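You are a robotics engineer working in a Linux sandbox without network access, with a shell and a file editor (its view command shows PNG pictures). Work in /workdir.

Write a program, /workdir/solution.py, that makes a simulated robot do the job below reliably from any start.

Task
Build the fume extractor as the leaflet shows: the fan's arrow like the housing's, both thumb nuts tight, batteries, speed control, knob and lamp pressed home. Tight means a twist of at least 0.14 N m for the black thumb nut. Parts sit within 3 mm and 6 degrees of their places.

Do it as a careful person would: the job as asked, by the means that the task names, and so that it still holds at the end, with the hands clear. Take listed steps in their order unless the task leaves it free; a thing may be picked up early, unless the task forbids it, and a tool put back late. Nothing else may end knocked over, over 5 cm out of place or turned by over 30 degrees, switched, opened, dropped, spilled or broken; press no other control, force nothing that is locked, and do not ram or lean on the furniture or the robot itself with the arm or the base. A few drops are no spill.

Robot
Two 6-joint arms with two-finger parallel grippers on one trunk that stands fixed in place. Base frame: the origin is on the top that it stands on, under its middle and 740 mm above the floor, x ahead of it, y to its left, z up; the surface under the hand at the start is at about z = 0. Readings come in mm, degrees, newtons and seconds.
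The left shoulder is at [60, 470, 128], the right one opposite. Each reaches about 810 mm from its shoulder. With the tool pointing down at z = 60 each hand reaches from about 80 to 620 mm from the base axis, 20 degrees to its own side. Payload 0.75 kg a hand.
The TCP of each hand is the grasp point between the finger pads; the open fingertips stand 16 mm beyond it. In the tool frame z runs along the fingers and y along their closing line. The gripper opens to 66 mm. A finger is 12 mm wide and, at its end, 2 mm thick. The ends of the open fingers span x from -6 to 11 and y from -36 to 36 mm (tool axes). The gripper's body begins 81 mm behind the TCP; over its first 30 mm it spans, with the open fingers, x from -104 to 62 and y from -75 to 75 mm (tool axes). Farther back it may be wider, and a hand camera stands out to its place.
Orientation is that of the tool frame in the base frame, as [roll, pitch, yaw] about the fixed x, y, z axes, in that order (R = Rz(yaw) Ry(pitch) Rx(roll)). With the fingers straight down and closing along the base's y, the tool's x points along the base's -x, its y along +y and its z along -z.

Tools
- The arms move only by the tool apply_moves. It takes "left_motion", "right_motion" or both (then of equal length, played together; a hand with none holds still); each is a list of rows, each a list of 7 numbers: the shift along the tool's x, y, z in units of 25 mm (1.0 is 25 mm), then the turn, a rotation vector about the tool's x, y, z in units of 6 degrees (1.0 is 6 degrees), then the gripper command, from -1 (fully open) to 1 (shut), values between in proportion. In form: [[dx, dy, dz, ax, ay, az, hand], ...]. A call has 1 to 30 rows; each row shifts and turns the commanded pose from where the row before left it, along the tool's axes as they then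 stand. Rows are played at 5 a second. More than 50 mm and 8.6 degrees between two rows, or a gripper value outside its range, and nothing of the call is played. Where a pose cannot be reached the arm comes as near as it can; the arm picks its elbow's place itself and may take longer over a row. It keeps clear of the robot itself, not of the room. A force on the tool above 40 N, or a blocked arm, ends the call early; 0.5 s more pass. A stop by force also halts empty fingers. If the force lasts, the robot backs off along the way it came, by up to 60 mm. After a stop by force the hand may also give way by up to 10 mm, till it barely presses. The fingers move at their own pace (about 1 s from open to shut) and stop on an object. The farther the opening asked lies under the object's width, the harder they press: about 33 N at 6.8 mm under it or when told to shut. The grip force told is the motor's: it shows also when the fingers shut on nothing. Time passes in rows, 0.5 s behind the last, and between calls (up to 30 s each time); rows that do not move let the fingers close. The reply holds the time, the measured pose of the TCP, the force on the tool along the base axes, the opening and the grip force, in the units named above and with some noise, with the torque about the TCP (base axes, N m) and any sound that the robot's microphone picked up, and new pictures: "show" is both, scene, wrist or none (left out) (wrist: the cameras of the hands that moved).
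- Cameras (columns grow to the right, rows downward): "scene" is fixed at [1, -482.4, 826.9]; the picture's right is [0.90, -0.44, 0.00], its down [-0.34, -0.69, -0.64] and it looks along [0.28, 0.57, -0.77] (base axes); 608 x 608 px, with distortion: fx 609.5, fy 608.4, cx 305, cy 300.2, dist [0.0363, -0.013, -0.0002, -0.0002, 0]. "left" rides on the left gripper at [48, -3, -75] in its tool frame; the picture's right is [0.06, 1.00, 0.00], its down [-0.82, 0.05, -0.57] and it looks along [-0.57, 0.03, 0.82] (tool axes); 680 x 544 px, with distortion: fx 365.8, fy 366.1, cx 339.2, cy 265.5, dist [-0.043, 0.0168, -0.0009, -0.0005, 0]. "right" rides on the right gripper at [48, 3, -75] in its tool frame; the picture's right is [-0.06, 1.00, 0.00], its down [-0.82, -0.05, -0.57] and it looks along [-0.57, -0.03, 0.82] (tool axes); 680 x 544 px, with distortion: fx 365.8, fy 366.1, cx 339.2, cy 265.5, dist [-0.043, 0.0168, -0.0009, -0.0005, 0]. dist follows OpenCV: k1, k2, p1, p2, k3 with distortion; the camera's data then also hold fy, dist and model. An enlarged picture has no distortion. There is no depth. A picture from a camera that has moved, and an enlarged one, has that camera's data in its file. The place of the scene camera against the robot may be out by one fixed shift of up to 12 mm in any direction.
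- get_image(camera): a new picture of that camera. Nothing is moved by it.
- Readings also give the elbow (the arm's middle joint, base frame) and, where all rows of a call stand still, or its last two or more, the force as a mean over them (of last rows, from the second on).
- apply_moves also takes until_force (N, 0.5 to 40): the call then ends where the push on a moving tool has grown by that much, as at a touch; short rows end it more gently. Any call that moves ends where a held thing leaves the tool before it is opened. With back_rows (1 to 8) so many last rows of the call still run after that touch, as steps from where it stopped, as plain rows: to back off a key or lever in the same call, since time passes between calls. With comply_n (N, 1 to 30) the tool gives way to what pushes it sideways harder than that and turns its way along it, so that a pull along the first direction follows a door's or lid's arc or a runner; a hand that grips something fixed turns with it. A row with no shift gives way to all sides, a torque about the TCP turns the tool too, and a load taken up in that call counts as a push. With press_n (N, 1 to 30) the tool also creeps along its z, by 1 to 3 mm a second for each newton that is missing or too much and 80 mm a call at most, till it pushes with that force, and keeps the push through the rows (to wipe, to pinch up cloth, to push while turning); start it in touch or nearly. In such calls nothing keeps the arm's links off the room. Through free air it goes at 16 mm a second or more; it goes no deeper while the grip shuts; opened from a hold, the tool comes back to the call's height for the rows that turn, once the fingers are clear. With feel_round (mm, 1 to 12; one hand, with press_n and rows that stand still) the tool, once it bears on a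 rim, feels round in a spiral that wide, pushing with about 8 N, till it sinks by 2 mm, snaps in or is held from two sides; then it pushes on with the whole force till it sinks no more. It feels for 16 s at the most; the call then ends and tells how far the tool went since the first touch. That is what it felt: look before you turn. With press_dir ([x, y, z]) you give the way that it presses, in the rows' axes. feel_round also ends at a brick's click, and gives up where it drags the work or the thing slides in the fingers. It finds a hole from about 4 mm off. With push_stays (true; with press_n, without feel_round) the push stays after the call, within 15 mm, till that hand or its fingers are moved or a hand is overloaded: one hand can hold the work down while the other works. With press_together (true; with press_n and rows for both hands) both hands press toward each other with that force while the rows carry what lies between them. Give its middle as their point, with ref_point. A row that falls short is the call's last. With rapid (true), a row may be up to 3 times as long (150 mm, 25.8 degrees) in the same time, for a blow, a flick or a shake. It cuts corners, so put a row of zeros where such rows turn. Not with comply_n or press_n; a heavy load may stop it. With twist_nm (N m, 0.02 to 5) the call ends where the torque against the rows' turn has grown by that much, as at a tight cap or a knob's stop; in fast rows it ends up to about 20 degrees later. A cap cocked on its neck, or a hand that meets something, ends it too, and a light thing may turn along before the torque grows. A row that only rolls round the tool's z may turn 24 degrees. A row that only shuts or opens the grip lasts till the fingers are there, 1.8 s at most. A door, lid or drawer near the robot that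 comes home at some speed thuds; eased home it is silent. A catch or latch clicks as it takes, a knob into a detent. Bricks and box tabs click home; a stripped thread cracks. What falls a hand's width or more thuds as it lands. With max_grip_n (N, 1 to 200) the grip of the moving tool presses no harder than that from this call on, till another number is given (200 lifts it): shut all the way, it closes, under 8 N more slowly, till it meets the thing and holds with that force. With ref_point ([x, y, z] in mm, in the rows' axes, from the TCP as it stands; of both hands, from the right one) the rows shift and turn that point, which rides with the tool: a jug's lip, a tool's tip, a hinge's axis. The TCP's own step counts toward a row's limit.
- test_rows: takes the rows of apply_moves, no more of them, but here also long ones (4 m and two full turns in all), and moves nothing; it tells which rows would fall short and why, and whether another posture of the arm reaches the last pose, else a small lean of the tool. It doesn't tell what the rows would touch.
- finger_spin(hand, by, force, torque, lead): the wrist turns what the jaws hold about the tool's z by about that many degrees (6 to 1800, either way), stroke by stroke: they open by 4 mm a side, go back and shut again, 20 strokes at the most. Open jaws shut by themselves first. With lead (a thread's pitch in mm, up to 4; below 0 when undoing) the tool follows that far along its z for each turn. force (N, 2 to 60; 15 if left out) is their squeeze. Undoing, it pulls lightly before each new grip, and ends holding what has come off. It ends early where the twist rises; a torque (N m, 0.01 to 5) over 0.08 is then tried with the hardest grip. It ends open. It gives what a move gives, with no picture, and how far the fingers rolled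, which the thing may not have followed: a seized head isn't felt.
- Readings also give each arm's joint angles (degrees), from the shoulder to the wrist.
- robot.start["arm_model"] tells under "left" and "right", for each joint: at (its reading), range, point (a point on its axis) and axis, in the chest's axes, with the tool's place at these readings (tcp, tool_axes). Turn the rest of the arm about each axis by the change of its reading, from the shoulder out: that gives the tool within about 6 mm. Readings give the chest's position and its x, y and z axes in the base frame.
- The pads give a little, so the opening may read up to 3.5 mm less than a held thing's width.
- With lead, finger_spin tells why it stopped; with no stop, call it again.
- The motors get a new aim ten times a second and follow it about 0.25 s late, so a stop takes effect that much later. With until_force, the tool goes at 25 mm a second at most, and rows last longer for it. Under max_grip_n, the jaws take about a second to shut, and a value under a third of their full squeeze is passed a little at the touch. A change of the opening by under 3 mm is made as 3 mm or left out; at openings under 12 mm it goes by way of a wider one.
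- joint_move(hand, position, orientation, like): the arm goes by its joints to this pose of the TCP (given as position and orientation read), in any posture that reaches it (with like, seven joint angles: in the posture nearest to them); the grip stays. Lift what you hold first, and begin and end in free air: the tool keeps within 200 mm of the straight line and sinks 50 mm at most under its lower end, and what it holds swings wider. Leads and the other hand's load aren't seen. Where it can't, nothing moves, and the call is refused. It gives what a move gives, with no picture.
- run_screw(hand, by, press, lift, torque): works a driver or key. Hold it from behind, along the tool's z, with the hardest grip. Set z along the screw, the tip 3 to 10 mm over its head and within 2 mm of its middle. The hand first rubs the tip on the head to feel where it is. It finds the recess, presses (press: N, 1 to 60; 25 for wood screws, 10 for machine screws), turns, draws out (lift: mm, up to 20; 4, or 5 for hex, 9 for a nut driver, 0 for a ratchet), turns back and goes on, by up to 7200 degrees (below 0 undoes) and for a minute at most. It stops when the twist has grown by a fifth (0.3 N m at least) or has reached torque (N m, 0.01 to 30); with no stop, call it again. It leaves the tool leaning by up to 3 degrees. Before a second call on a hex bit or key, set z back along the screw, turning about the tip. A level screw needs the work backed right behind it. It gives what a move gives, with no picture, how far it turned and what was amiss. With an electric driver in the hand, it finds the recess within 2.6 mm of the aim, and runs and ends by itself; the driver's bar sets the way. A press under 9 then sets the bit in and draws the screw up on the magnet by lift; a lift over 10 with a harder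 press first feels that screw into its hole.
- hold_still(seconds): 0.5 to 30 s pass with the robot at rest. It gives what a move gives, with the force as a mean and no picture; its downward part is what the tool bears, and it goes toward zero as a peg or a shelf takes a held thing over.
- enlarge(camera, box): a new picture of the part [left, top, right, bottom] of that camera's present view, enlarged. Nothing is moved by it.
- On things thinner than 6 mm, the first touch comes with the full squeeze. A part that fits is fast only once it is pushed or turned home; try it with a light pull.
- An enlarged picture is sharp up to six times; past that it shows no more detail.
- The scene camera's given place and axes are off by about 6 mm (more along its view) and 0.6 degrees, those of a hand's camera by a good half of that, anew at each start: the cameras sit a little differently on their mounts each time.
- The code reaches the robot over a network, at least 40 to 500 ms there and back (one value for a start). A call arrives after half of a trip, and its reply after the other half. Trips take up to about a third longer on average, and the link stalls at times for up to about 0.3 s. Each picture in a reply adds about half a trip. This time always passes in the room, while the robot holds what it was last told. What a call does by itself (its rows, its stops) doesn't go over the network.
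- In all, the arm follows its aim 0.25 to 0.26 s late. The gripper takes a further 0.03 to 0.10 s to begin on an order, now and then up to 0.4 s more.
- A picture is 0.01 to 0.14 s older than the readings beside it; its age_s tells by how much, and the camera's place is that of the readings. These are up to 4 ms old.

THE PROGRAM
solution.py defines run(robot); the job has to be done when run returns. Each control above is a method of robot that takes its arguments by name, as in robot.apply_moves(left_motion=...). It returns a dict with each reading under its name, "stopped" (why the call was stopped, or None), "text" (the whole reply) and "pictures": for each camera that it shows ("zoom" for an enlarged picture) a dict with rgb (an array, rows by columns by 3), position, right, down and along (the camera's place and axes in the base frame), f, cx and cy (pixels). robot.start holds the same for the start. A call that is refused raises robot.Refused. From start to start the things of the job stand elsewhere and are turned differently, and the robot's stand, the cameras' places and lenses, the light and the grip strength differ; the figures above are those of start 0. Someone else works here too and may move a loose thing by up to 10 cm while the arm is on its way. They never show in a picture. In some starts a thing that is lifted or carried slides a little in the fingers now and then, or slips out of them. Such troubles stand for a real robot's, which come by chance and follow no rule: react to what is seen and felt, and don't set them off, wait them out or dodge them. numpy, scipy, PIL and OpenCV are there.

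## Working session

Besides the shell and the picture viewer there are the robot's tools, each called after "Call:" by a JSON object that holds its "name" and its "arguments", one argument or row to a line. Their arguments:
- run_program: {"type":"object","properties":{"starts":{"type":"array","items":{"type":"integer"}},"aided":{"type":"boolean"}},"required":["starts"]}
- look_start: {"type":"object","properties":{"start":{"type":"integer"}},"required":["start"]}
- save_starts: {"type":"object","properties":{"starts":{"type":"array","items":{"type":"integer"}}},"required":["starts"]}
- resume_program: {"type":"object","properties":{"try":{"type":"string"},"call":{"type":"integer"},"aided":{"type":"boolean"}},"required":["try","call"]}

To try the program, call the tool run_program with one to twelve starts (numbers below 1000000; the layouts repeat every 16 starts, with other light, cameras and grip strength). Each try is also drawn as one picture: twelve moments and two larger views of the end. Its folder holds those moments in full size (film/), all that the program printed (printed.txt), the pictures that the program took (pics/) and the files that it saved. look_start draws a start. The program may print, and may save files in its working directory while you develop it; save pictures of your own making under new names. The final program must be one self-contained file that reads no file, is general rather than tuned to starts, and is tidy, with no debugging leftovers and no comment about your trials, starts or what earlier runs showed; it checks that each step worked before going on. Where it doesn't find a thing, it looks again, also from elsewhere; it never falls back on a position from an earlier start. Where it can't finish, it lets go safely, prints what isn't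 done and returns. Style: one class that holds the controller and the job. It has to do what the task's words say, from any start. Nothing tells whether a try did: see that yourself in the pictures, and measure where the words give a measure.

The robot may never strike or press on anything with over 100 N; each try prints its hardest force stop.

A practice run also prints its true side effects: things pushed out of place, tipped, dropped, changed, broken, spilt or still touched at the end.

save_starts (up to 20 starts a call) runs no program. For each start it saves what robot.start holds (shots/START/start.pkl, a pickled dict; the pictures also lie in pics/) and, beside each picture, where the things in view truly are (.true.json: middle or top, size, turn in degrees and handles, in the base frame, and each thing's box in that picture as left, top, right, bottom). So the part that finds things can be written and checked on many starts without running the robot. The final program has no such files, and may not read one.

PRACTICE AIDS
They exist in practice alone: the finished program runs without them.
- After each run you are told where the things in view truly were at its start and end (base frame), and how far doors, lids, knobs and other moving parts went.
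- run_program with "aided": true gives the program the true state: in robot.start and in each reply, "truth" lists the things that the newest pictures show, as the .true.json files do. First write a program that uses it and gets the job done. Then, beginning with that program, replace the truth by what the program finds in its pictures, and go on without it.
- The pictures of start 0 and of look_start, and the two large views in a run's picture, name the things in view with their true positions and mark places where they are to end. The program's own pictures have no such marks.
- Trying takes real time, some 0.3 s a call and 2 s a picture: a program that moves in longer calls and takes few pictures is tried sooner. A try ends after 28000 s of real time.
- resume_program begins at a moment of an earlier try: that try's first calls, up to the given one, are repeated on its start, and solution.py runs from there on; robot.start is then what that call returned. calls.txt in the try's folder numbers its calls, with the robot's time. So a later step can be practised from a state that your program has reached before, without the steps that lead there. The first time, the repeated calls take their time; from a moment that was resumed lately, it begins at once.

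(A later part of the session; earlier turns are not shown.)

```bash
cd /workdir && cat src/50_arm.py src/55_room.py src/60_motion.py
```

```text
# ---------------------------------------------------------------- the arm
# Joint vectors have six angles. At zero the arm points straight up; poses are given from the shoulder.

ELBOW, FOREARM, HAND = np.array([59.5, 0.0, 300.0]), 300.0, 199.7
LOWEST, HIGHEST = np.array([-120.0, -85, 18, -150, 18, -169]), np.array([120.0, 66, 165, 150, 122, 169])


def about(axis, angles):
    """Rotations about the x, y or z axis (0, 1 or 2) for an array of angles."""
    result = np.zeros(np.shape(angles) + (3, 3))
    a, b = (axis + 1) % 3, (axis + 2) % 3
    result[..., axis, axis] = 1
    result[..., a, a] = result[..., b, b] = np.cos(angles * RAD)
    result[..., b, a] = np.sin(angles * RAD)
    result[..., a, b] = -result[..., b, a]
    return result


def links(q):
    """The places of the elbow and the wrist, and the tool's pose."""
    upper = about(2, q[..., 0]) @ about(1, q[..., 1])
    lower = upper @ about(1, q[..., 2])
    elbow = upper @ ELBOW
    wrist = elbow + FOREARM * lower[..., 2]
    tool = np.zeros(q.shape[:-1] + (4, 4))
    tool[..., :3, :3] = lower @ about(2, q[..., 3]) @ about(1, q[..., 4]) @ about(2, q[..., 5])
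    tool[..., :3, 3], tool[..., 3, 3] = wrist + HAND * tool[..., :3, 2], 1
    return elbow, wrist, tool


def forward(q):
    return links(np.asarray(q, float))[2]


def backward(tool):
    """The joints for tool poses, with the elbow up; out of reach, the arm is stretched toward them."""
    wrist = tool[..., :3, 3] - HAND * tool[..., :3, 2]
    upper, slant = np.linalg.norm(ELBOW), np.arctan2(ELBOW[0], ELBOW[2])
    bend = np.arccos(np.clip(((wrist ** 2).sum(-1) - upper ** 2 - FOREARM ** 2) / (2 * upper * FOREARM), -1, 1))
    lean = (np.arctan2(np.hypot(wrist[..., 0], wrist[..., 1]), wrist[..., 2])
            - np.arctan2(FOREARM * np.sin(bend), upper + FOREARM * np.cos(bend)))
    heading = np.arctan2(wrist[..., 1], wrist[..., 0])
    rest = np.swapaxes(about(2, heading / RAD) @ about(1, (lean + bend) / RAD), -1, -2) @ tool[..., :3, :3]
    return np.stack([heading, lean - slant, bend + slant, np.arctan2(rest[..., 1, 2], rest[..., 0, 2]),
                     np.arccos(np.clip(rest[..., 2, 2], -1, 1)), np.arctan2(rest[..., 2, 1], -rest[..., 2, 0])],
                    -1) / RAD


def leeway(q):
    """How many degrees the tightest joint has left. The upper arm may not lean far back over the table's ends."""
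    aside = ELBOW[2] * np.minimum(np.sin(q[..., 1] * RAD), 0) * np.sin(q[..., 0] * RAD)
    return np.minimum(np.minimum(q - LOWEST, HIGHEST - q).min(-1), (90 - np.abs(aside)) / 3)


def differences(a, b, pivots):
    """The steps that nudge each of the poses b onto the poses a."""
    change = a @ np.linalg.inv(b)
    shifts = np.einsum("nij,nj->ni", change[:, :3, :3], pivots) + change[:, :3, 3] - pivots
    return np.c_[shifts, Rotation.from_matrix(change[:, :3, :3]).as_rotvec() / RAD]


def jacobian(shoulder, q, pivot):
    """The nudge of the tool about a pivot for one degree of each joint."""
    tools = shoulder @ forward(q + 0.01 * np.eye(6))
    return differences(tools, (shoulder @ forward(q))[None], np.tile(pivot, (6, 1))).T / 0.01


def rows_between(tools, grip):
    """The rows for apply_moves that lead from each tool pose to the next; long steps are divided."""
    gaps = differences(tools[1:], tools[:-1], tools[:-1, :3, 3])
    counts = 1 + np.linalg.norm(gaps.reshape(-1, 2, 3), axis=2) // [49.5, 8.5]
    tools = np.array([nudged(tool, gap * share) for tool, gap, count in zip(tools, gaps, counts.max(1))
                      for share in np.arange(count) / count] + [tools[-1]])
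    steps = np.linalg.inv(tools[:-1]) @ tools[1:]
    turns = Rotation.from_matrix(steps[:, :3, :3]).as_rotvec() / RAD
    return np.c_[steps[:, :3, 3] / 25, turns / 6, np.full(len(steps), grip)].round(7).tolist()


def paced(path, speed, turning=7.5):
    """Points along a dense joint path, one for each row, at up to speed mm a row and easing in and out."""
    tools = forward(path)
    steps = differences(tools[1:], tools[:-1], tools[:-1, :3, 3])
    need = np.maximum(np.linalg.norm(steps[:, :3], axis=1) / speed, np.linalg.norm(steps[:, 3:], axis=1) / turning)
    need = np.r_[0, np.cumsum(np.maximum(need, np.abs(np.diff(path, axis=0)).max(1) / 9) + 1e-9)]
    count = int(np.ceil(need[-1] + 1.4)) if need[-1] > 1 else 1
    rates = np.minimum(1, np.minimum(np.arange(count) + 1, 0.8 * (count - np.arange(count)) - 0.3) / 1.6)
    marks = np.cumsum(rates) / rates.sum() * need[-1]
    return np.stack([np.interp(marks, need, path[:, joint]) for joint in range(6)], 1)


# A calibration holds nudges of the shoulder and of the camera's mount, and for each joint the error of its
# reading: a fixed part, a part that follows the load, and the play in the way that it last turned.
CALIBRATION_SPREAD = np.array([[20, 20, 0.6, 0.1, 0.1, 1], [2.5, 2.5, 2.5, 0.35, 0.35, 0.35], [1, 1, 1, 3, 1.5, 3],
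                               [0.01, 0.4, 0.4, 0.4, 0.4, 0.01], [0.05, 0.05, 0.05, 0.2, 0.2, 0.1]])
SLACK_SPREAD = np.array([0.04, 0.05, 0.06, 0.12, 0.1, 0.1])


def loads(q):
    """For each joint, a figure for the weight that it bears, about zero in the middle of the work area."""
    elbow, wrist, tool = links(q)
    forearm = (wrist - elbow) / FOREARM
    hang = np.cross(Z, tool[..., :3, 2])
    out = np.hypot(forearm[..., 0], forearm[..., 1])
    return np.stack([0 * out, np.hypot(wrist[..., 0], wrist[..., 1]) / 300 - 1.3, out - 0.9,
                     (hang * forearm).sum(-1), (hang * unit(np.cross(forearm, tool[..., :3, 2]))).sum(-1), 0 * out], -1)


def reading_error(calibration, q, way):
    return calibration[2] + calibration[3] * loads(q) + calibration[4] * way


def camera_poses(arm, calibration, q, way):
    return (nudged(arm.rough_shoulder, calibration[0]) @ forward(q + reading_error(calibration, q, way))
            @ nudged(arm.rough_mount, calibration[1]))


def calibrate(arm):
    """Fits an arm's calibration to all its sightings of the site; what the last one leaves over is slack."""
    q, way, cameras, pivots, whiteners = (np.array([getattr(s, key) for s in arm.sightings])
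                                          for key in ("q", "way", "camera", "pivot", "whitener"))

    def misses(calibration):
        steps = differences(cameras, camera_poses(arm, calibration, q, way), pivots)
        return np.einsum("nij,nj->ni", whiteners, steps)

    values = arm.calibration / CALIBRATION_SPREAD
    for _ in range(3):
        now = misses(values * CALIBRATION_SPREAD)
        trust = 1 / np.sqrt(1 + (now ** 2).sum(1, keepdims=True) / 40)
        slopes = np.stack([((now - misses((values + step) * CALIBRATION_SPREAD)) * trust).ravel() / 1e-3
                           for step in 1e-3 * np.eye(values.size).reshape(-1, *values.shape)], 1)
        values = values + np.linalg.solve(slopes.T @ slopes + np.eye(values.size),
                                          slopes.T @ (now * trust).ravel() - values.ravel()).reshape(values.shape)
    arm.calibration = values * CALIBRATION_SPREAD
    arm.shoulder = nudged(arm.rough_shoulder, arm.calibration[0])
    arm.mount = nudged(arm.rough_mount, arm.calibration[1])
    last = arm.sightings[-1]
    arm.slack = SLACK_SPREAD ** 2 * ((last.whitener @ last.jacobian).T @ misses(arm.calibration)[-1])


# ---------------------------------------------------------------- room to move

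MAP_ORIGIN, MAP_SIZE = np.array([-560.0, -720.0]), np.array([960, 1440])
MARGINS, HEADROOM = (1, 2, 6, 12), np.array([0.5, 2.0, 4.0, 10.0])


def height_maps(pieces):
    """The heights of the pieces on a grid of 1 mm, widened by each of the margins. Walls are kept farther off
    at work than on the way, so that there is always a way out."""
    heights = np.zeros(MAP_SIZE[::-1], np.float32)
    for piece in sorted(pieces, key=lambda p: p.corners[:, 2].max()):
        outline = np.round(hull(piece.corners[:, :2] - MAP_ORIGIN) * 16).astype(np.int32)
        cv2.fillConvexPoly(heights, outline, float(piece.corners[:, 2].max()), shift=4)
    walls = heights * (heights > 400)

    def widened(layer, by):
        return cv2.dilate(layer, cv2.getStructuringElement(cv2.MORPH_ELLIPSE, (2 * by + 1,) * 2))
    return np.stack([np.maximum(widened(heights - walls, m), widened(walls, 10 * (m < 12))) for m in MARGINS])


def heights_at(maps, classes, points):
    cells = np.clip(np.round(points[..., :2] - MAP_ORIGIN), 0, MAP_SIZE - 1).astype(np.int32)
    return maps[classes, cells[..., 1], cells[..., 0]]


def clearance(maps, tools, points, classes):
    """For each tool pose, how far the lowest of the points that ride with it stays above its margin."""
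    result = np.zeros(len(tools))
    for start in range(0, len(tools), 2000):
        some = tools[start:start + 2000].astype(np.float32)
        placed = np.swapaxes(some[:, :3, :3] @ points.T.astype(np.float32) + some[:, :3, 3:], 1, 2)
        result[start:start + 2000] = (placed[..., 2] - heights_at(maps, classes, placed) - HEADROOM[classes]).min(1)
    return result


def raised(q, by, count=8):
    """A path that lifts the tool: straight up where the arm reaches, else from the shoulder and as far as it may."""
    path = backward(np.array([shifted(forward(q), Z * height) for height in np.linspace(0, by, count)]))
    if leeway(path).min() >= min(0, leeway(q) - 1e-6):
        return path
    path = np.linspace(q, q - np.eye(6)[1] * by / np.linalg.norm(forward(q)[:2, 3]) / RAD, count)
    return path[leeway(path) > min(-4, leeway(q) - 1)]


def spiral(attempt):
    """The small sideways offset for an attempt at a seat; the first two have none."""
    return turn(Z * 137.5 * attempt) @ X * 0.5 * np.sqrt(max(attempt - 1, 0))


# ---------------------------------------------------------------- the controller and the job

OPEN, MOVE_COST, SETBACK_COST, EASY, DOUBTFUL = 66.0, 40.0, 9.0, 30.0, 45.0
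# A joint stops short of its aim by a sag and, in the way that it turns, by its friction; both grow with its load.
LAG = np.array([[0, -0.9, -0.45, 0, -0.04, 0], [0.31, 0.55, 0.38, 0.13, 0.1, 0.3]]).T
LAG_PER_LOAD = np.array([[0, -0.93, -0.6, -0.48, -0.28, 0], [0, 0.43, 0, 0, 0, 0]]).T
LAG_SCATTER = np.array([0.09, 0.11, 0.18, 0.1, 0.18, 0.17])
STIFFNESS = np.array([50.0, 200, 200, 55, 100, 15])
STROKE, TURNING_GRIP, TWIST, NUT_GRIP = 108.0, 26.0, 0.17, np.array([3.5, 0.0, 15.5])
PARK = np.array([0.0, -38, 118, 0, 100, 0])
WORK_AREA = np.array([(x, y, 15.0) for x in range(-300, 191, 25) for y in range(-410, 411, 25)])
UNSEEN = box(-330, 200, -420, 420, 0, 105, "black")


class Trouble(Exception):
    """A step did not go as planned."""


class Lost(Trouble):
    """A part is not where it was taken to be."""

    def __init__(self, text, part):
        super().__init__(text)
        self.part = part


class Builder:
    """Builds the fume extractor. All poses are in the site frame, as the hands' cameras measure it."""

    def __init__(self, robot):
        self.robot = robot
        self.random = np.random.default_rng(0)
        self.arms = [self.make_arm(side, robot.start) for side in ("left", "right")]
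        self.parts, self.furniture, self.heard = [], [], []
        self.housing, self.site = np.eye(4), site_shape(np.eye(4))
        self.ground, self.attempt, self.cached_maps = None, None, (None, None)
        self.take(robot.start)

    # ------------------------------------------------------------ readings

    @staticmethod
    def measured(side, reply):
        return pose(reply[side + "_position"],
                    Rotation.from_euler("xyz", reply[side + "_orientation"], degrees=True).as_matrix())

    def make_arm(self, side, start):
        base = pose(np.add(start["chest position"], start["arm_model"][side]["point"][1]))
        lens = make_view(start["pictures"][side])
        mount = inverse(self.measured(side, start)) @ lens.at
        return Record(side=side, base=base, rough_shoulder=base, shoulder=base, rough_mount=mount, mount=mount,
                      calibration=np.zeros_like(CALIBRATION_SPREAD), sightings=[], slack=np.zeros(6), way=np.zeros(6),
                      aim=None, opening=OPEN, held=None, lag=LAG.copy(), lens=lens, setbacks=[],
                      doubt=np.tile(np.diag([0.12, 0.08]) ** 2, (6, 1, 1)))

    def take(self, reply):
        for arm in self.arms:
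            arm.read = backward(inverse(arm.base) @ self.measured(arm.side, reply))
            arm.width = reply[arm.side + "_gripper_width"]
        self.heard += [line for line in reply["text"].splitlines() if line.startswith("heard")]
        return reply

    @staticmethod
    def joints(arm):
        return arm.read + reading_error(arm.calibration, arm.read, arm.way) + arm.slack

    def tool(self, arm):
        return arm.shoulder @ forward(self.joints(arm))

    @staticmethod
    def joints_for(arm, tools):
        return backward(inverse(arm.shoulder) @ tools)

    # ------------------------------------------------------------ moving

    def regain_aim(self, arm):
        """Rows count from the commanded pose; where that is not known, this sets it to where the arm is."""
        if arm.aim is None:
            arm.aim = arm.read + self.lag(arm, arm.read, 0)
            tool = arm.base @ forward(arm.aim)
            angles = Rotation.from_matrix(tool[:3, :3]).as_euler("xyz", degrees=True)
            self.take(self.robot.joint_move(hand=arm.side, position=tool[:3, 3].tolist(), orientation=angles.tolist(),
                                            like=self.reply_angles(arm)))

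    @staticmethod
    def reply_angles(arm):
        signs = [-1, 1, 1, -1, 1, -1] if arm.side == "left" else 1
        return np.insert(arm.read * signs, 2, 0).tolist()

    def send(self, arm, aims, **options):
        """Plays one row for each set of joint aims."""
        self.regain_aim(arm)
        rows = rows_between(forward(np.vstack([arm.aim, aims])), 1 - 2 * arm.opening / OPEN)
        for start in range(0, len(rows), 30):
            reply = self.take(self.robot.apply_moves(**{arm.side + "_motion": rows[start:start + 30]}, **options))
            if reply["stopped"]:
                break
        exact = not (reply["stopped"] or "press_n" in options or "out of reach" in reply["text"])
        arm.aim = aims[-1] if exact else None
        if arm.held and (arm.width < max(arm.held.width - 5, 1.5) or "left the tool" in (reply["stopped"] or "")):
            part = self.give_up_load(arm)
            raise Lost(f"the {part.kind.name} slipped out of the fingers", part)
        return reply

    def give_up_load(self, arm):
        part = arm.held.part
        part.pose, arm.held = self.tool(arm) @ arm.held.in_hand, None
        return part

    @staticmethod
    def lag(arm, q, push):
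        sag, friction = (arm.lag + LAG_PER_LOAD * loads(q)[:, None]).T
        return sag + push * np.maximum(friction, 0.06)

    def follow(self, arm, path, still=1, learn=True, press=None, **options):
        """Leads the joints along a path, with each motor's aim set ahead by its lag. Press is a wrench for the
        tool to exert at each point of the path."""
        self.regain_aim(arm)
        start = anchor = self.joints(arm)
        push, aims = np.zeros(6), []
        for i, q in enumerate(path):
            moving = np.abs(q - anchor) > 0.015
            push, anchor = np.where(moving, np.sign(q - anchor), push), np.where(moving, q, anchor)
            arm.way = np.where(push != 0, push, arm.way)
            aims.append(q - reading_error(arm.calibration, q, arm.way) - arm.slack + self.lag(arm, q, push))
            if press is not None:
                slopes = jacobian(arm.shoulder, q, carry(arm.shoulder @ forward(q), PAD))
                aims[-1] += (press[i] * np.repeat([1e-3 / RAD, 1], 3)) @ slopes / STIFFNESS / RAD
        reply = self.send(arm, np.array(aims + aims[-1:] * still), **options)
        if learn and press is None and arm.aim is not None:
            self.learn_lag(arm, push, np.abs(path[-1] - start))
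        return reply

    def learn_lag(self, arm, push, travel):
        """A Kalman filter tracks each joint's sag and friction."""
        drift = min(0.1, 0.012 + 0.002 * travel[:5].sum())
        surprise = np.clip(arm.aim - arm.read - self.lag(arm, arm.read, push), -0.5, 0.5)
        for joint in range(6):
            doubt = arm.doubt[joint] + np.diag([drift, 0.4 * drift]) ** 2
            if push[joint]:
                effect = np.array([1.0, push[joint]])
                gain = doubt @ effect / (effect @ doubt @ effect + LAG_SCATTER[joint] ** 2)
                arm.lag[joint] += gain * surprise[joint]
                doubt = doubt - np.outer(gain, effect @ doubt)
            arm.doubt[joint] = doubt
        arm.lag = np.clip(arm.lag, LAG - [0.8, 0.25], LAG + [0.8, 0.4])

    def glide(self, arm, goal, speed=20.0, start=None, **options):
        """Moves the tool along a straight line."""
        start = self.tool(arm) if start is None else start
        step = difference(goal, start)
        path = self.joints_for(arm, np.array([nudged(start, step * share) for share in np.linspace(0, 1, 25)]))
        if leeway(path).min() < -5:
            raise Trouble("a straight move is out of reach")
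        return self.follow(arm, paced(path, speed), **options)

    def settle(self, arm, goal, point=None, within=0.5, tries=5):
        """Corrects the tool's pose till a point that rides with it is within so many mm of its place. Where that
        goes slowly, the commanded pose has drifted, and is set anew."""
        point = goal[:3, 3] if point is None else point
        for attempt in range(tries + 1):
            miss = difference(self.tool(arm), goal, point)
            size = np.linalg.norm(miss * [1, 1, 0.5, 0.8, 0.8, 0.5])
            if size < within or attempt == tries:
                return size
            if attempt == 2 and size > 1.6:
                arm.aim, arm.lag[:, 0] = None, LAG[:, 0]
            self.glide(arm, goal, 10.0, still=0)

    def set_opening(self, arm, opening, **options):
        self.regain_aim(arm)
        arm.opening = float(np.clip(opening, 0, OPEN))
        return self.send(arm, arm.aim[None], **options)

    def maps(self, without=None, seats=()):
        """Height maps of all that stands on the table but for one part, and of what is to be in some seats."""
        things = [(part.kind, part.pose) for part in self.parts if part is not without and part.pose is not None]
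        things += [(kind, self.housing @ pose(place)) for kind, place in seats]
        key = [len(self.furniture), self.housing.round(1).tobytes()] + [where.round(2).tobytes() for _, where in things]
        if key != self.cached_maps[0]:
            pieces = [moved(piece, where) for kind, where in things for piece in kind.form.pieces]
            self.cached_maps = (key, height_maps([*self.site.pieces, *self.furniture, *pieces]))
        return self.cached_maps[1]

    def headroom(self, arm, path):
        """For each set of joints, how far the gripper and its load stay above the widest margin."""
        points = gripper_points(arm.held.width if arm.held else OPEN)[0]
        if arm.held:
            points = np.vstack([points, carry(arm.held.in_hand, arm.held.part.kind.form.points[::5])])
        return clearance(self.maps(), arm.shoulder @ forward(path), points, np.full(len(points), 3))

    def ways_up(self, arm, q):
        """The ways up from a set of joints that end clear of everything."""
        return [path for path in (raised(q, by) for by in (0, 15, 30, 50, 75, 105, 140, 190, 250))
                if self.headroom(arm, path[-1:])[0] >= 0]

    def route(self, arm, start, goal):
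        """A free way between two sets of joints: up as far as needed and across, by a detour if need be; and down.
        An arm that stands too close to a wall may begin by moving away from it."""
        def free(*stops):
            path = np.vstack([np.linspace(a, b, 12 + int(np.abs(a - b).max() / 2)) for a, b in zip(stops, stops[1:])])
            if leeway(path).min() < min(-4, leeway(np.array(stops)).min() - 0.5):
                return None
            clear = self.headroom(arm, path) >= 0
            return path if clear[clear[:8].argmax():].all() else None

        ups, downs = self.ways_up(arm, start) or [raised(start, 75)], self.ways_up(arm, goal)
        pairs = sorted(itertools.product(range(len(ups)), range(len(downs))), key=lambda p: sum(p) + max(p) / 9)
        middle = (start + goal) / 2
        detours = self.random.uniform([middle[0] - 35, -15, 45, -35, 65, -100],
                                      [middle[0] + 35, 30, 105, 35, 110, 100], (60, 6))
        detours = sorted(detours[(self.headroom(arm, detours) > 10) & (leeway(detours) > 0)],
                         key=lambda q: np.linalg.norm(q - middle))
        for via in [[]] + [[q] for q in detours]:
            for i, j in pairs[::-len(pairs) // 5] if via and pairs else pairs:
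                across = free(ups[i][-1], *via, downs[j][-1])
                if across is not None:
                    return np.vstack([ups[i], across]), downs[j][::-1]
        raise Trouble("there is no free way for the arm")

    def travel(self, arm, goal, speed=44.0):
        if arm.aim is not None and np.abs(arm.aim - arm.read - self.lag(arm, arm.read, 0)).max() > 2.5:
            arm.aim = None
        self.regain_aim(arm)
        start = self.joints(arm)
        if np.abs(goal - start).max() > 25:
            arm.slack = np.zeros(6)
        for path, pace in zip(self.route(arm, start, goal), (speed, 18.0)):
            if np.abs(path[-1] - path[0]).max() > 0.01 and self.follow(arm, paced(path, pace))["stopped"]:
                raise Trouble("the arm was stopped on its way")

    def parked(self, arm):
        return np.abs(self.joints(arm) - PARK)[:3].max() < 8

    def use(self, arm):
        """Makes room for an arm by parking the other one."""
        for other in self.arms:
            if other is not arm and not self.parked(other):
                self.travel(other, PARK)
        return arm
```

```bash
cd /workdir && cat src/70_looking.py src/75_inventory.py src/80_planning.py
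```

```text
    # ------------------------------------------------------------ looking

    def bodies(self, without=None):
        return [(self.site, np.eye(4)), (TABLE, np.eye(4))] + [
            (part.kind.form, part.pose) for part in self.parts if part is not without and part.pose is not None]

    def look(self, arm):
        """Takes a picture with a hand's camera, finds the camera's pose from the site and learns from that."""
        self.regain_aim(arm)
        view = make_view(self.send(arm, arm.aim[None], show="wrist")["pictures"][arm.side])
        tool, others = self.tool(arm), self.bodies()[1:]
        view.at, pivot = tool @ arm.mount, tool[:3, 3]
        self.block(view, arm, tool)
        rough = len(arm.sightings) < 3
        result = fit([view], self.site, np.eye(4), [1.5, 1.5, 1.5, 0.3, 0.3, 0.3], others, pivot=pivot)
        if rough or result.score < 0.5 and result.count > 150:
            sought = seek_site(view, self.site, others, pivot)
            result = sought if sought.score > max(result.score + 0.15 * (not rough), 0.55) else result
        view.score, view.sighted = result.score, result.score > (0.55 if rough else 0.42) and result.count > 40
        if view.sighted:
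            view.at = inverse(result.pose) @ view.at
            slopes = jacobian(arm.shoulder, self.joints(arm), pivot)
            trust = min(1, 100 / result.count) * min(1, result.score / 0.65) ** 4
            spread = (np.linalg.inv(trust * result.information + 1e-3 * np.eye(6))
                      + slopes @ np.diag(SLACK_SPREAD ** 2) @ slopes.T)
            arm.sightings.append(Record(q=arm.read, way=arm.way, camera=view.at, pivot=pivot, jacobian=slopes,
                                        whitener=np.linalg.inv(np.linalg.cholesky(spread))))
            calibrate(arm)
        view.tool = view.at @ inverse(arm.mount)
        self.block(view, arm, view.tool)
        if view.sighted and not rough:
            self.track_housing(view)
        del view.blockers[1:]
        return view

    @staticmethod
    def block(view, arm, tool):
        view.blockers = [(finger_shape(arm.held.width if arm.held else arm.width), tool)]
        view.blockers += [(arm.held.part.kind.form, tool @ arm.held.in_hand)] if arm.held else []

    def track_housing(self, view):
        """Follows the housing, which has some play between its stops, together with what is fitted to it."""
        others, best = [(BENCH, np.eye(4))] + self.bodies()[1:], None
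        for yaw in (0, -1.2, 1.2):
            result = fit([view], HOUSING, nudged(self.housing, yaw * np.r_[0, 0, 0, Z]), [0.3, 0.3, 0.01, 0.01, 0.01, 0.3],
                         others)
            best = result if best is None or result.score > best.score + 0.06 else best
            if best.score > 0.65 or best.count < 40:
                break
        if best.score > 0.5 and best.count > 40:
            found = pose(best.pose[:3, 3] * [1, 1, 0], turn(turn_vector(best.pose) * Z))
            for part in self.parts:
                part.pose = found @ inverse(self.housing) @ part.pose if part.fitted else part.pose
            self.housing, self.site = found, site_shape(found)

    def outlooks(self, arm, target=None, distance=(230, 340), slant=(0, 28), count=1500):
        """Random joint sets from which a hand's camera looks down at a target, or anywhere at the work area."""
        draw = self.random.uniform
        targets = np.c_[draw(-280, 160, count), draw(-400, 400, count), np.zeros(count)] if target is None else target
        looking = about(2, draw(0, 360, count)) @ about(1, 180 - np.sqrt(draw(*np.square(slant), count)))
        tools = np.tile(np.eye(4), (count, 1, 1))
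        tools[:, :3, :3] = looking @ about(2, draw(0, 360, count)) @ about(1, np.full(count, 14.0))
        tools[:, :3, 3] = (targets - looking[..., 2] * draw(*distance, count)[:, None]
                           - tools[:, :3, :3] @ arm.mount[:3, 3])
        q = self.joints_for(arm, tools)
        q = q[(leeway(q) > 4) & (np.abs(q[:, 3]) < 70)]
        q = q[self.headroom(arm, q) > (12 if len(arm.sightings) > 2 else 35)]
        return q[clearance(self.maps(), arm.shoulder @ forward(q), *gripper_points(OPEN)) > 0]

    def effort(self, arm, q):
        """About how many seconds it takes to get to each set of joints."""
        return (np.abs(q - self.joints(arm)) / [25, 25, 30, 38, 38, 38]).max(-1)

    def look_at(self, target, unlike=(), part=None, arms=None, **limits):
        """Looks at a place from nearby, with nothing in between, and from another side than earlier views did."""
        choices = []
        for arm in arms or self.arms:
            options = self.outlooks(arm, target, **limits)
            cameras = arm.shoulder @ forward(options) @ arm.mount
            rays = cameras[:, :3, 3] - target
            novelty = np.min([np.linalg.norm(unit(rays) - unit(view.at[:3, 3] - target), axis=1)
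                              + 0.2 * np.linalg.norm(cameras[:, :3, 0] - view.at[:3, 0], axis=1) for view in unlike]
                             + [np.full(len(options), 0.9)], 0)
            hidden = sum(cast(self.bodies(part), target + 0.5 * corner, rays)[0] < 1
                         for corner in circle(part.kind.radius, 4, count=5)) if part else 0
            costs = self.effort(arm, options) - 10 * novelty + 4 * hidden + 5 * self.parked(arm)
            choices += [(costs.min(), arm, options[costs.argmin()])] if len(options) else []
        if not choices:
            raise Trouble("a place can't be looked at")
        _, arm, q = min(choices, key=lambda choice: choice[0])
        arm.opening = OPEN
        self.travel(self.use(arm), q)
        return self.look(arm)

    def in_sight(self, view):
        rays = WORK_AREA - view.at[:3, 3]
        seen = (np.linalg.norm(rays, axis=1) < 430) & (unit(rays)[:, 2] < -0.7)
        seen[seen] = unhidden(view, WORK_AREA[seen], self.bodies(), 25)
        return seen

    def scan(self, arm, need, count):
        """Looks from where most of the work area that needs a look is in sight; returns the views."""
        views, fingers = [], finger_shape(OPEN + 6)
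        with self.keeping_high(), contextlib.suppress(Trouble):
            for _ in range(count):
                arm.opening = OPEN
                options = self.outlooks(arm, count=700)[:90]
                gains = np.array([need @ self.in_sight(Record(**{**vars(arm.lens), "at": tool @ arm.mount,
                                                                 "blockers": [(fingers, tool)]}))
                                  for tool in arm.shoulder @ forward(options)])
                if gains.max(initial=0) < 14:
                    break
                self.travel(self.use(arm), options[(gains / (6 + self.effort(arm, options))).argmax()])
                views.append(self.look(arm))
                need[self.in_sight(views[-1])] *= 0.25
        return views

    @contextlib.contextmanager
    def keeping_high(self):
        """Keeps the hands above anything that may stand in the work area unseen."""
        self.furniture.append(UNSEEN)
        try:
            yield
        finally:
            self.furniture.pop()

    def survey(self):
        """Finds the site, calibrates both arms on it and returns views of the whole work area."""
        site = rough_site(make_view(self.robot.start["pictures"]["scene"]))
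        for arm in self.arms:
            arm.shoulder = arm.rough_shoulder = inverse(site) @ arm.base
        stands = [(inverse(site)[:3, 3], 60, 700)] + [(arm.shoulder[:3, 3], 110, 190) for arm in self.arms]
        self.furniture = [lathe([(radius, 0), (radius, top)], "black", *place[:2]) for place, radius, top in stands]
        self.furniture += [box(LEAFLET_X + 15 * i, 400, -330, 330, 0, 30 * (i + 1), "white") for i in range(10)]
        self.furniture += [box(-100, 200, -640, BOARD.y0 - 30, 0, 90, "blue")]
        self.furniture += [box(-560, 400, y + 118 * np.sign(y), 720 * np.sign(y), 0, 900, "white")
                           for y in (arm.shoulder[1, 3] for arm in self.arms)]
        free = heights_at(height_maps(self.furniture), 1, SEARCH_GRID) == 0
        self.ground = np.where(free, ground_level(SEARCH_GRID), np.nan)
        need, views = np.ones(len(WORK_AREA)), []
        for arm in self.arms[::-1]:
            first = []
            for _ in range(12):
                with self.keeping_high(), contextlib.suppress(Trouble):
                    first.append(self.look_at(np.array([-30.0, 0, 30]), first, arms=[arm], distance=(280, 380),
                                              slant=(0, 40)))
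                    need[self.in_sight(first[-1])] *= 0.4 if first[-1].sighted else 1
                if len(arm.sightings) == 3:
                    break
            else:
                raise Trouble("the housing was not found")
            views += [view for view in first if view.sighted] + self.scan(arm, need, 7)
        return views

    # ------------------------------------------------------------ keeping track of the parts

    def inventory(self, views):
        """Finds the parts: first those that stand in the holders, then the loose ones, then by new looks the rest."""
        self.parts = [Record(kind=kind, pose=None, fitted=False, origin=None) for kind, _ in STEPS]
        for kind, (x, y, _) in zip((FAN, CARBON, PLEATED, FLEECE, GRILLE, GRILLE), HOLDERS):
            part = next(part for part in self.parts if part.kind is kind and part.pose is None)
            part.pose = part.origin = pose((x, y, HOLDER_FLOOR))
        for part in [part for part in self.parts if part.pose is not None]:
            self.find_at(views, part, part.pose)
        order = [LID, PLEATED, CARBON, BATTERY, LAMP, KNOB, FAN, FLEECE, CONTROL, GRILLE, NUT]
        for part in sorted(self.parts, key=lambda part: order.index(part.kind)):
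            if part.pose is None:
                self.find_in(views, part, [self.ground], 0.5)
        for step, part in enumerate(self.parts):
            if part.pose is None:
                with contextlib.suppress(Trouble):
                    self.recover(part, self.seat(step))

    def find_in(self, views, part, floors, certain=1.0):
        """Searches views for a part; a find that is not certain has to be borne out by a closer look."""
        others = self.bodies(part)
        results = [result for floor in floors for result in search(views, part.kind, others, floor)]
        for result in sorted(results, key=lambda result: -result.quality)[:3]:
            part.pose = result.pose
            with contextlib.suppress(Trouble):
                if (result.quality > certain and (part.kind is not NUT or part.pose[2, 2] > 0.99)
                        or result.quality > 0.15 and self.examine(part)):
                    return True
        part.pose = None
        return False

    def relocate(self, views, part):
        """Measures a loose part's pose from views of about where it is; tells whether it is there."""
        kind, others = part.kind, self.bodies(part)
        place, starts = carry(part.pose, kind.middle), [part.pose]
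        level = max(carry(part.pose, kind.form.corners)[:, 2].min(), 0)
        for view in views:
            view.novel = ~explained(view, others)
            starts += guesses(view, kind, place, level if level > BOARD.top + 5 else None, 2)
        result = max((locate(views, kind, start, others, (12, 6, 3)) for start in starts), key=lambda r: r.quality)
        found = result.quality > 0.42 or result.belief > 0.62
        if found:
            part.pose = nearest_twin(kind, result.pose, part.pose, kind.lookalikes)
        return found

    def examine(self, part):
        place, views = carry(part.pose, part.kind.middle), []
        for _ in range(2):
            views.append(self.look_at(place, views, part, distance=np.add((130, 200), part.kind.radius), slant=(0, 35)))
        return self.relocate(views, part)

    def recover(self, part, seat):
        """Looks for a part around the place where it was last known, then farther and farther from there."""
        last = next(where for where in (part.pose, part.origin, seat) if where is not None)
        place = carry(last, part.kind.middle)
        hints = [where for where in (seat, shifted(seat, 5 * Z), part.origin) if where is not None]
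        part.pose, views = None, []
        tops = heights_at(self.maps(), 3 * (part.kind.radius > 50), SEARCH_GRID)
        floors = [self.ground, np.where(tops > self.ground + 4, tops, np.nan)]
        for radius in (110, 110, 250, 900, 900):
            need = 1.0 * (np.linalg.norm((WORK_AREA - place)[:, :2], axis=1) < radius)
            for arm in sorted(self.arms, key=lambda arm: np.linalg.norm(arm.shoulder[:3, 3] - place)):
                fresh = self.scan(arm, need, 3 if radius < 200 else 6)
                views = views[-12:] + fresh
                if fresh and (any(self.find_at(views, part, hint) for hint in hints) or self.find_in(views, part, floors)):
                    return
        raise Trouble(f"the {part.kind.name} can't be found")

    def find_at(self, views, part, where):
        """Tells whether views show a part at a pose that it is likely to have."""
        others = self.bodies(part)
        views = views_of(views, part.kind, carry(where, part.kind.middle) + 0.3 * part.kind.size * Z, others, 3)
        result = judged(views, part.kind, where, others, [1, 1, 1, 1, 1, 1], (4, 3)) if len(views) > 1 else None
        part.pose = result.pose if result and (result.quality > 0.3 or result.belief > 0.55) else None
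        return part.pose is not None

    def read_arrow(self, part, views=()):
        """Makes sure which way round the fan lies, from its arrow and the label on its hub."""
        place, others, views = carry(part.pose, part.kind.middle), self.bodies(part), list(views)
        for _ in range(6):
            if views:
                part.pose, lead = arrow_turn(views, part.kind, part.pose, others)
                if lead > 40:
                    return
            views.append(self.look_at(place, views, part, distance=(170, 260), slant=(20, 55)))
        raise Lost("the fan's arrow can't be seen", part)

    # ------------------------------------------------------------ planning

    def seat(self, step):
        return self.housing @ pose(STEPS[step][1])

    def awkwardness(self, arm, tools, openings, maps, rise=30.0):
        """A cost for each tool pose: infinite if the arm can't get there or the gripper has no room, and higher
        near poses at which something went wrong."""
        low, high = self.joints_for(arm, tools), self.joints_for(arm, shifted(tools, Z * rise))
        spare = np.where(np.abs(high - low).max(1) < 70, np.minimum(leeway(low), leeway(high)), -1)
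        room = np.full(len(tools), -1.0)
        for opening in set(openings):
            some = (openings == opening) & (spare > 1)
            room[some] = sum(share * clearance(maps, tools[some], *gripper_points(opening + more)).clip(-99, 6)
                             for more, share in ((0, 0.75), (9, 0.02)))
        lean = np.arccos(-tools[:, 2, 2].clip(-1, 1)) / RAD
        cost = (3 * (lean / 30) ** 2 + 6 * np.maximum(lean - 53, 0) + 40 / np.maximum(spare, 1)
                + 12 / (1 + np.maximum(room, 0)) + (low[:, 3] / 45) ** 2 + (low[:, 5] / 110) ** 2)
        setbacks = sum(np.linalg.norm((tools - setback) * [1, 1, 1, 0.02], axis=(1, 2)) < 0.65 for setback in arm.setbacks)
        return np.where(room > 0, cost + SETBACK_COST * setbacks ** 2, np.inf)

    def easiest(self, paths, opening, maps):
        """Of some paths of the tool, the easiest one with the arm for it; None if there is none."""
        tools = paths.reshape(-1, 4, 4)
        costs = np.array([
            self.awkwardness(arm, tools, np.full(len(tools), opening), maps).reshape(paths.shape[:2]).max(1)
            + np.where(np.ptp(self.joints_for(arm, paths)[..., 5], axis=1) < 180, 0, np.inf) for arm in self.arms])
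        side, path = np.unravel_index(costs.argmin(), costs.shape)
        return Record(arm=self.arms[side], tools=paths[path], cost=costs.min()) if np.isfinite(costs.min()) else None

    def grasps_at(self, arm, kind, where, maps, seating=False, wanted=True):
        """For each grasp of a part at a pose: its cost (infinite if it can't be done) and the tool's pose."""
        costs, best = np.full(len(kind.tools), np.inf), np.zeros((len(kind.tools), 4, 4))
        lies = where @ kind.twins
        up = np.einsum("tj,gjk->tgk", lies[:, 2, :3], kind.tools[:, :3, :3])
        twin, grasp = np.nonzero((np.abs(up[..., 1]) < 0.42) & (up[..., 2] < -np.cos(66 * RAD)) & wanted)
        tools = lies[twin] @ kind.tools[grasp]
        cost = kind.costs[grasp] + 60 * np.abs(tools[:, 2, 1]) + self.awkwardness(
            arm, tools, kind.widths[grasp] + (4 if seating else 7), maps, kind.entry + 3 if seating else 30)
        for i in np.argsort(-cost):
            costs[grasp[i]], best[grasp[i]] = cost[i], tools[i]
        return costs, best

    @staticmethod
    def free_spots(kind, maps, count=14):
        """Places on flat ground with room for a part, spread over the work area."""
        grid = np.stack(np.meshgrid(np.arange(-300.0, 150, 5), np.arange(-400.0, 400, 5)), -1)
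        flat = (np.abs(heights_at(maps, 1, grid) - ground_level(grid)) < 1) & (
            np.abs(inside_board(grid[..., 0], grid[..., 1])) > 5)
        room = ndimage.distance_transform_edt(flat) * 5 - kind.radius
        worth = np.where(room > 4, np.minimum(room, 35) - np.abs(grid[..., 1]) / 20, -np.inf)
        spots = []
        while len(spots) < count and worth.max() > -np.inf:
            spots.append(grid.reshape(-1, 2)[worth.argmax()])
            worth[np.linalg.norm(grid - spots[-1], axis=-1) < 70] = -np.inf
        return spots

    def plan(self, part, step, aside=False):
        """The first move of the easiest way to get a part to the seat of a step, directly or by setting it down
        between; None if there is no way. A move aside always sets it down."""
        kind, seat = part.kind, self.seat(step)
        now, later = self.maps(part), self.maps(part, STEPS[:step] if aside else ())
        tables = [[self.grasps_at(arm, kind, part.pose, now) for arm in self.arms],
                  [self.grasps_at(arm, kind, seat, later, True) for arm in self.arms]]
        costs = np.array([[cost for cost, _ in row] for row in tables])
        move = None if aside else self.first_move(part, tables, False)
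        if np.isfinite(costs[0].min()) and (move is None or move.cost > MOVE_COST + 25):
            rests = [spin @ rest for rest in kind.rests[:kind.stands]
                     for spin in spins(360 if kind.round and abs(rest[2, 2]) > 0.99 else 30)]
            wanted = (kind.costs == 0) | (costs[0].min(0) < costs[0].min() + 6) | np.isfinite(costs[1]).any(0)
            tables += [[self.grasps_at(arm, kind, set_down(kind, rest, spot), later, wanted=wanted) for arm in self.arms]
                       for spot in self.free_spots(kind, later) for rest in rests]
            move = self.first_move(part, tables, aside)
        return move

    def first_move(self, part, tables, aside):
        """The tables hold the grasps of each arm where a part is, in its seat and where it may be set down.
        A grasp that the arm can't come down to is struck out when it would be chosen."""
        costs = np.array([[cost for cost, _ in row] for row in tables])
        costs[0] += 3 * MOVE_COST * (costs[0] > DOUBTFUL)
        while True:
            rest_of_way = np.where(np.arange(len(tables)) == 1, 0, np.inf)
            for _ in range(4):
                onward = (costs + rest_of_way[:, None, None])[1:]
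                rest_of_way[2:] = (costs + onward.min(0) + MOVE_COST)[2:].min((1, 2))
            onward[0] += np.inf if aside else 0
            totals = costs[0] + onward.min(0)
            if not np.isfinite(totals.min()):
                return None
            side, grasp = np.unravel_index(totals.argmin(), totals.shape)
            arm, target = self.arms[side], 1 + onward[:, side, grasp].argmin()
            pick, place = (tables[i][side][1][grasp] for i in (0, target))
            barred = [i for i, tool in ((0, pick), (target, place)) for height in (30, 55)
                      if len(self.ways_up(arm, self.within_reach(arm, shifted(tool, height * Z)))) < 2]
            if not barred:
                return Record(cost=totals.min(), arm=arm, part=part, width=part.kind.widths[grasp], pick=pick,
                              doubtful=costs[0, side, grasp] > DOUBTFUL, seating=target == 1,
                              goal=place @ inverse(pick) @ part.pose)
            costs[barred, side, grasp] = np.inf

    def within_grasp(self, kind, where, maps):
        return min(self.grasps_at(arm, kind, where, maps)[0].min() for arm in self.arms) < EASY
```

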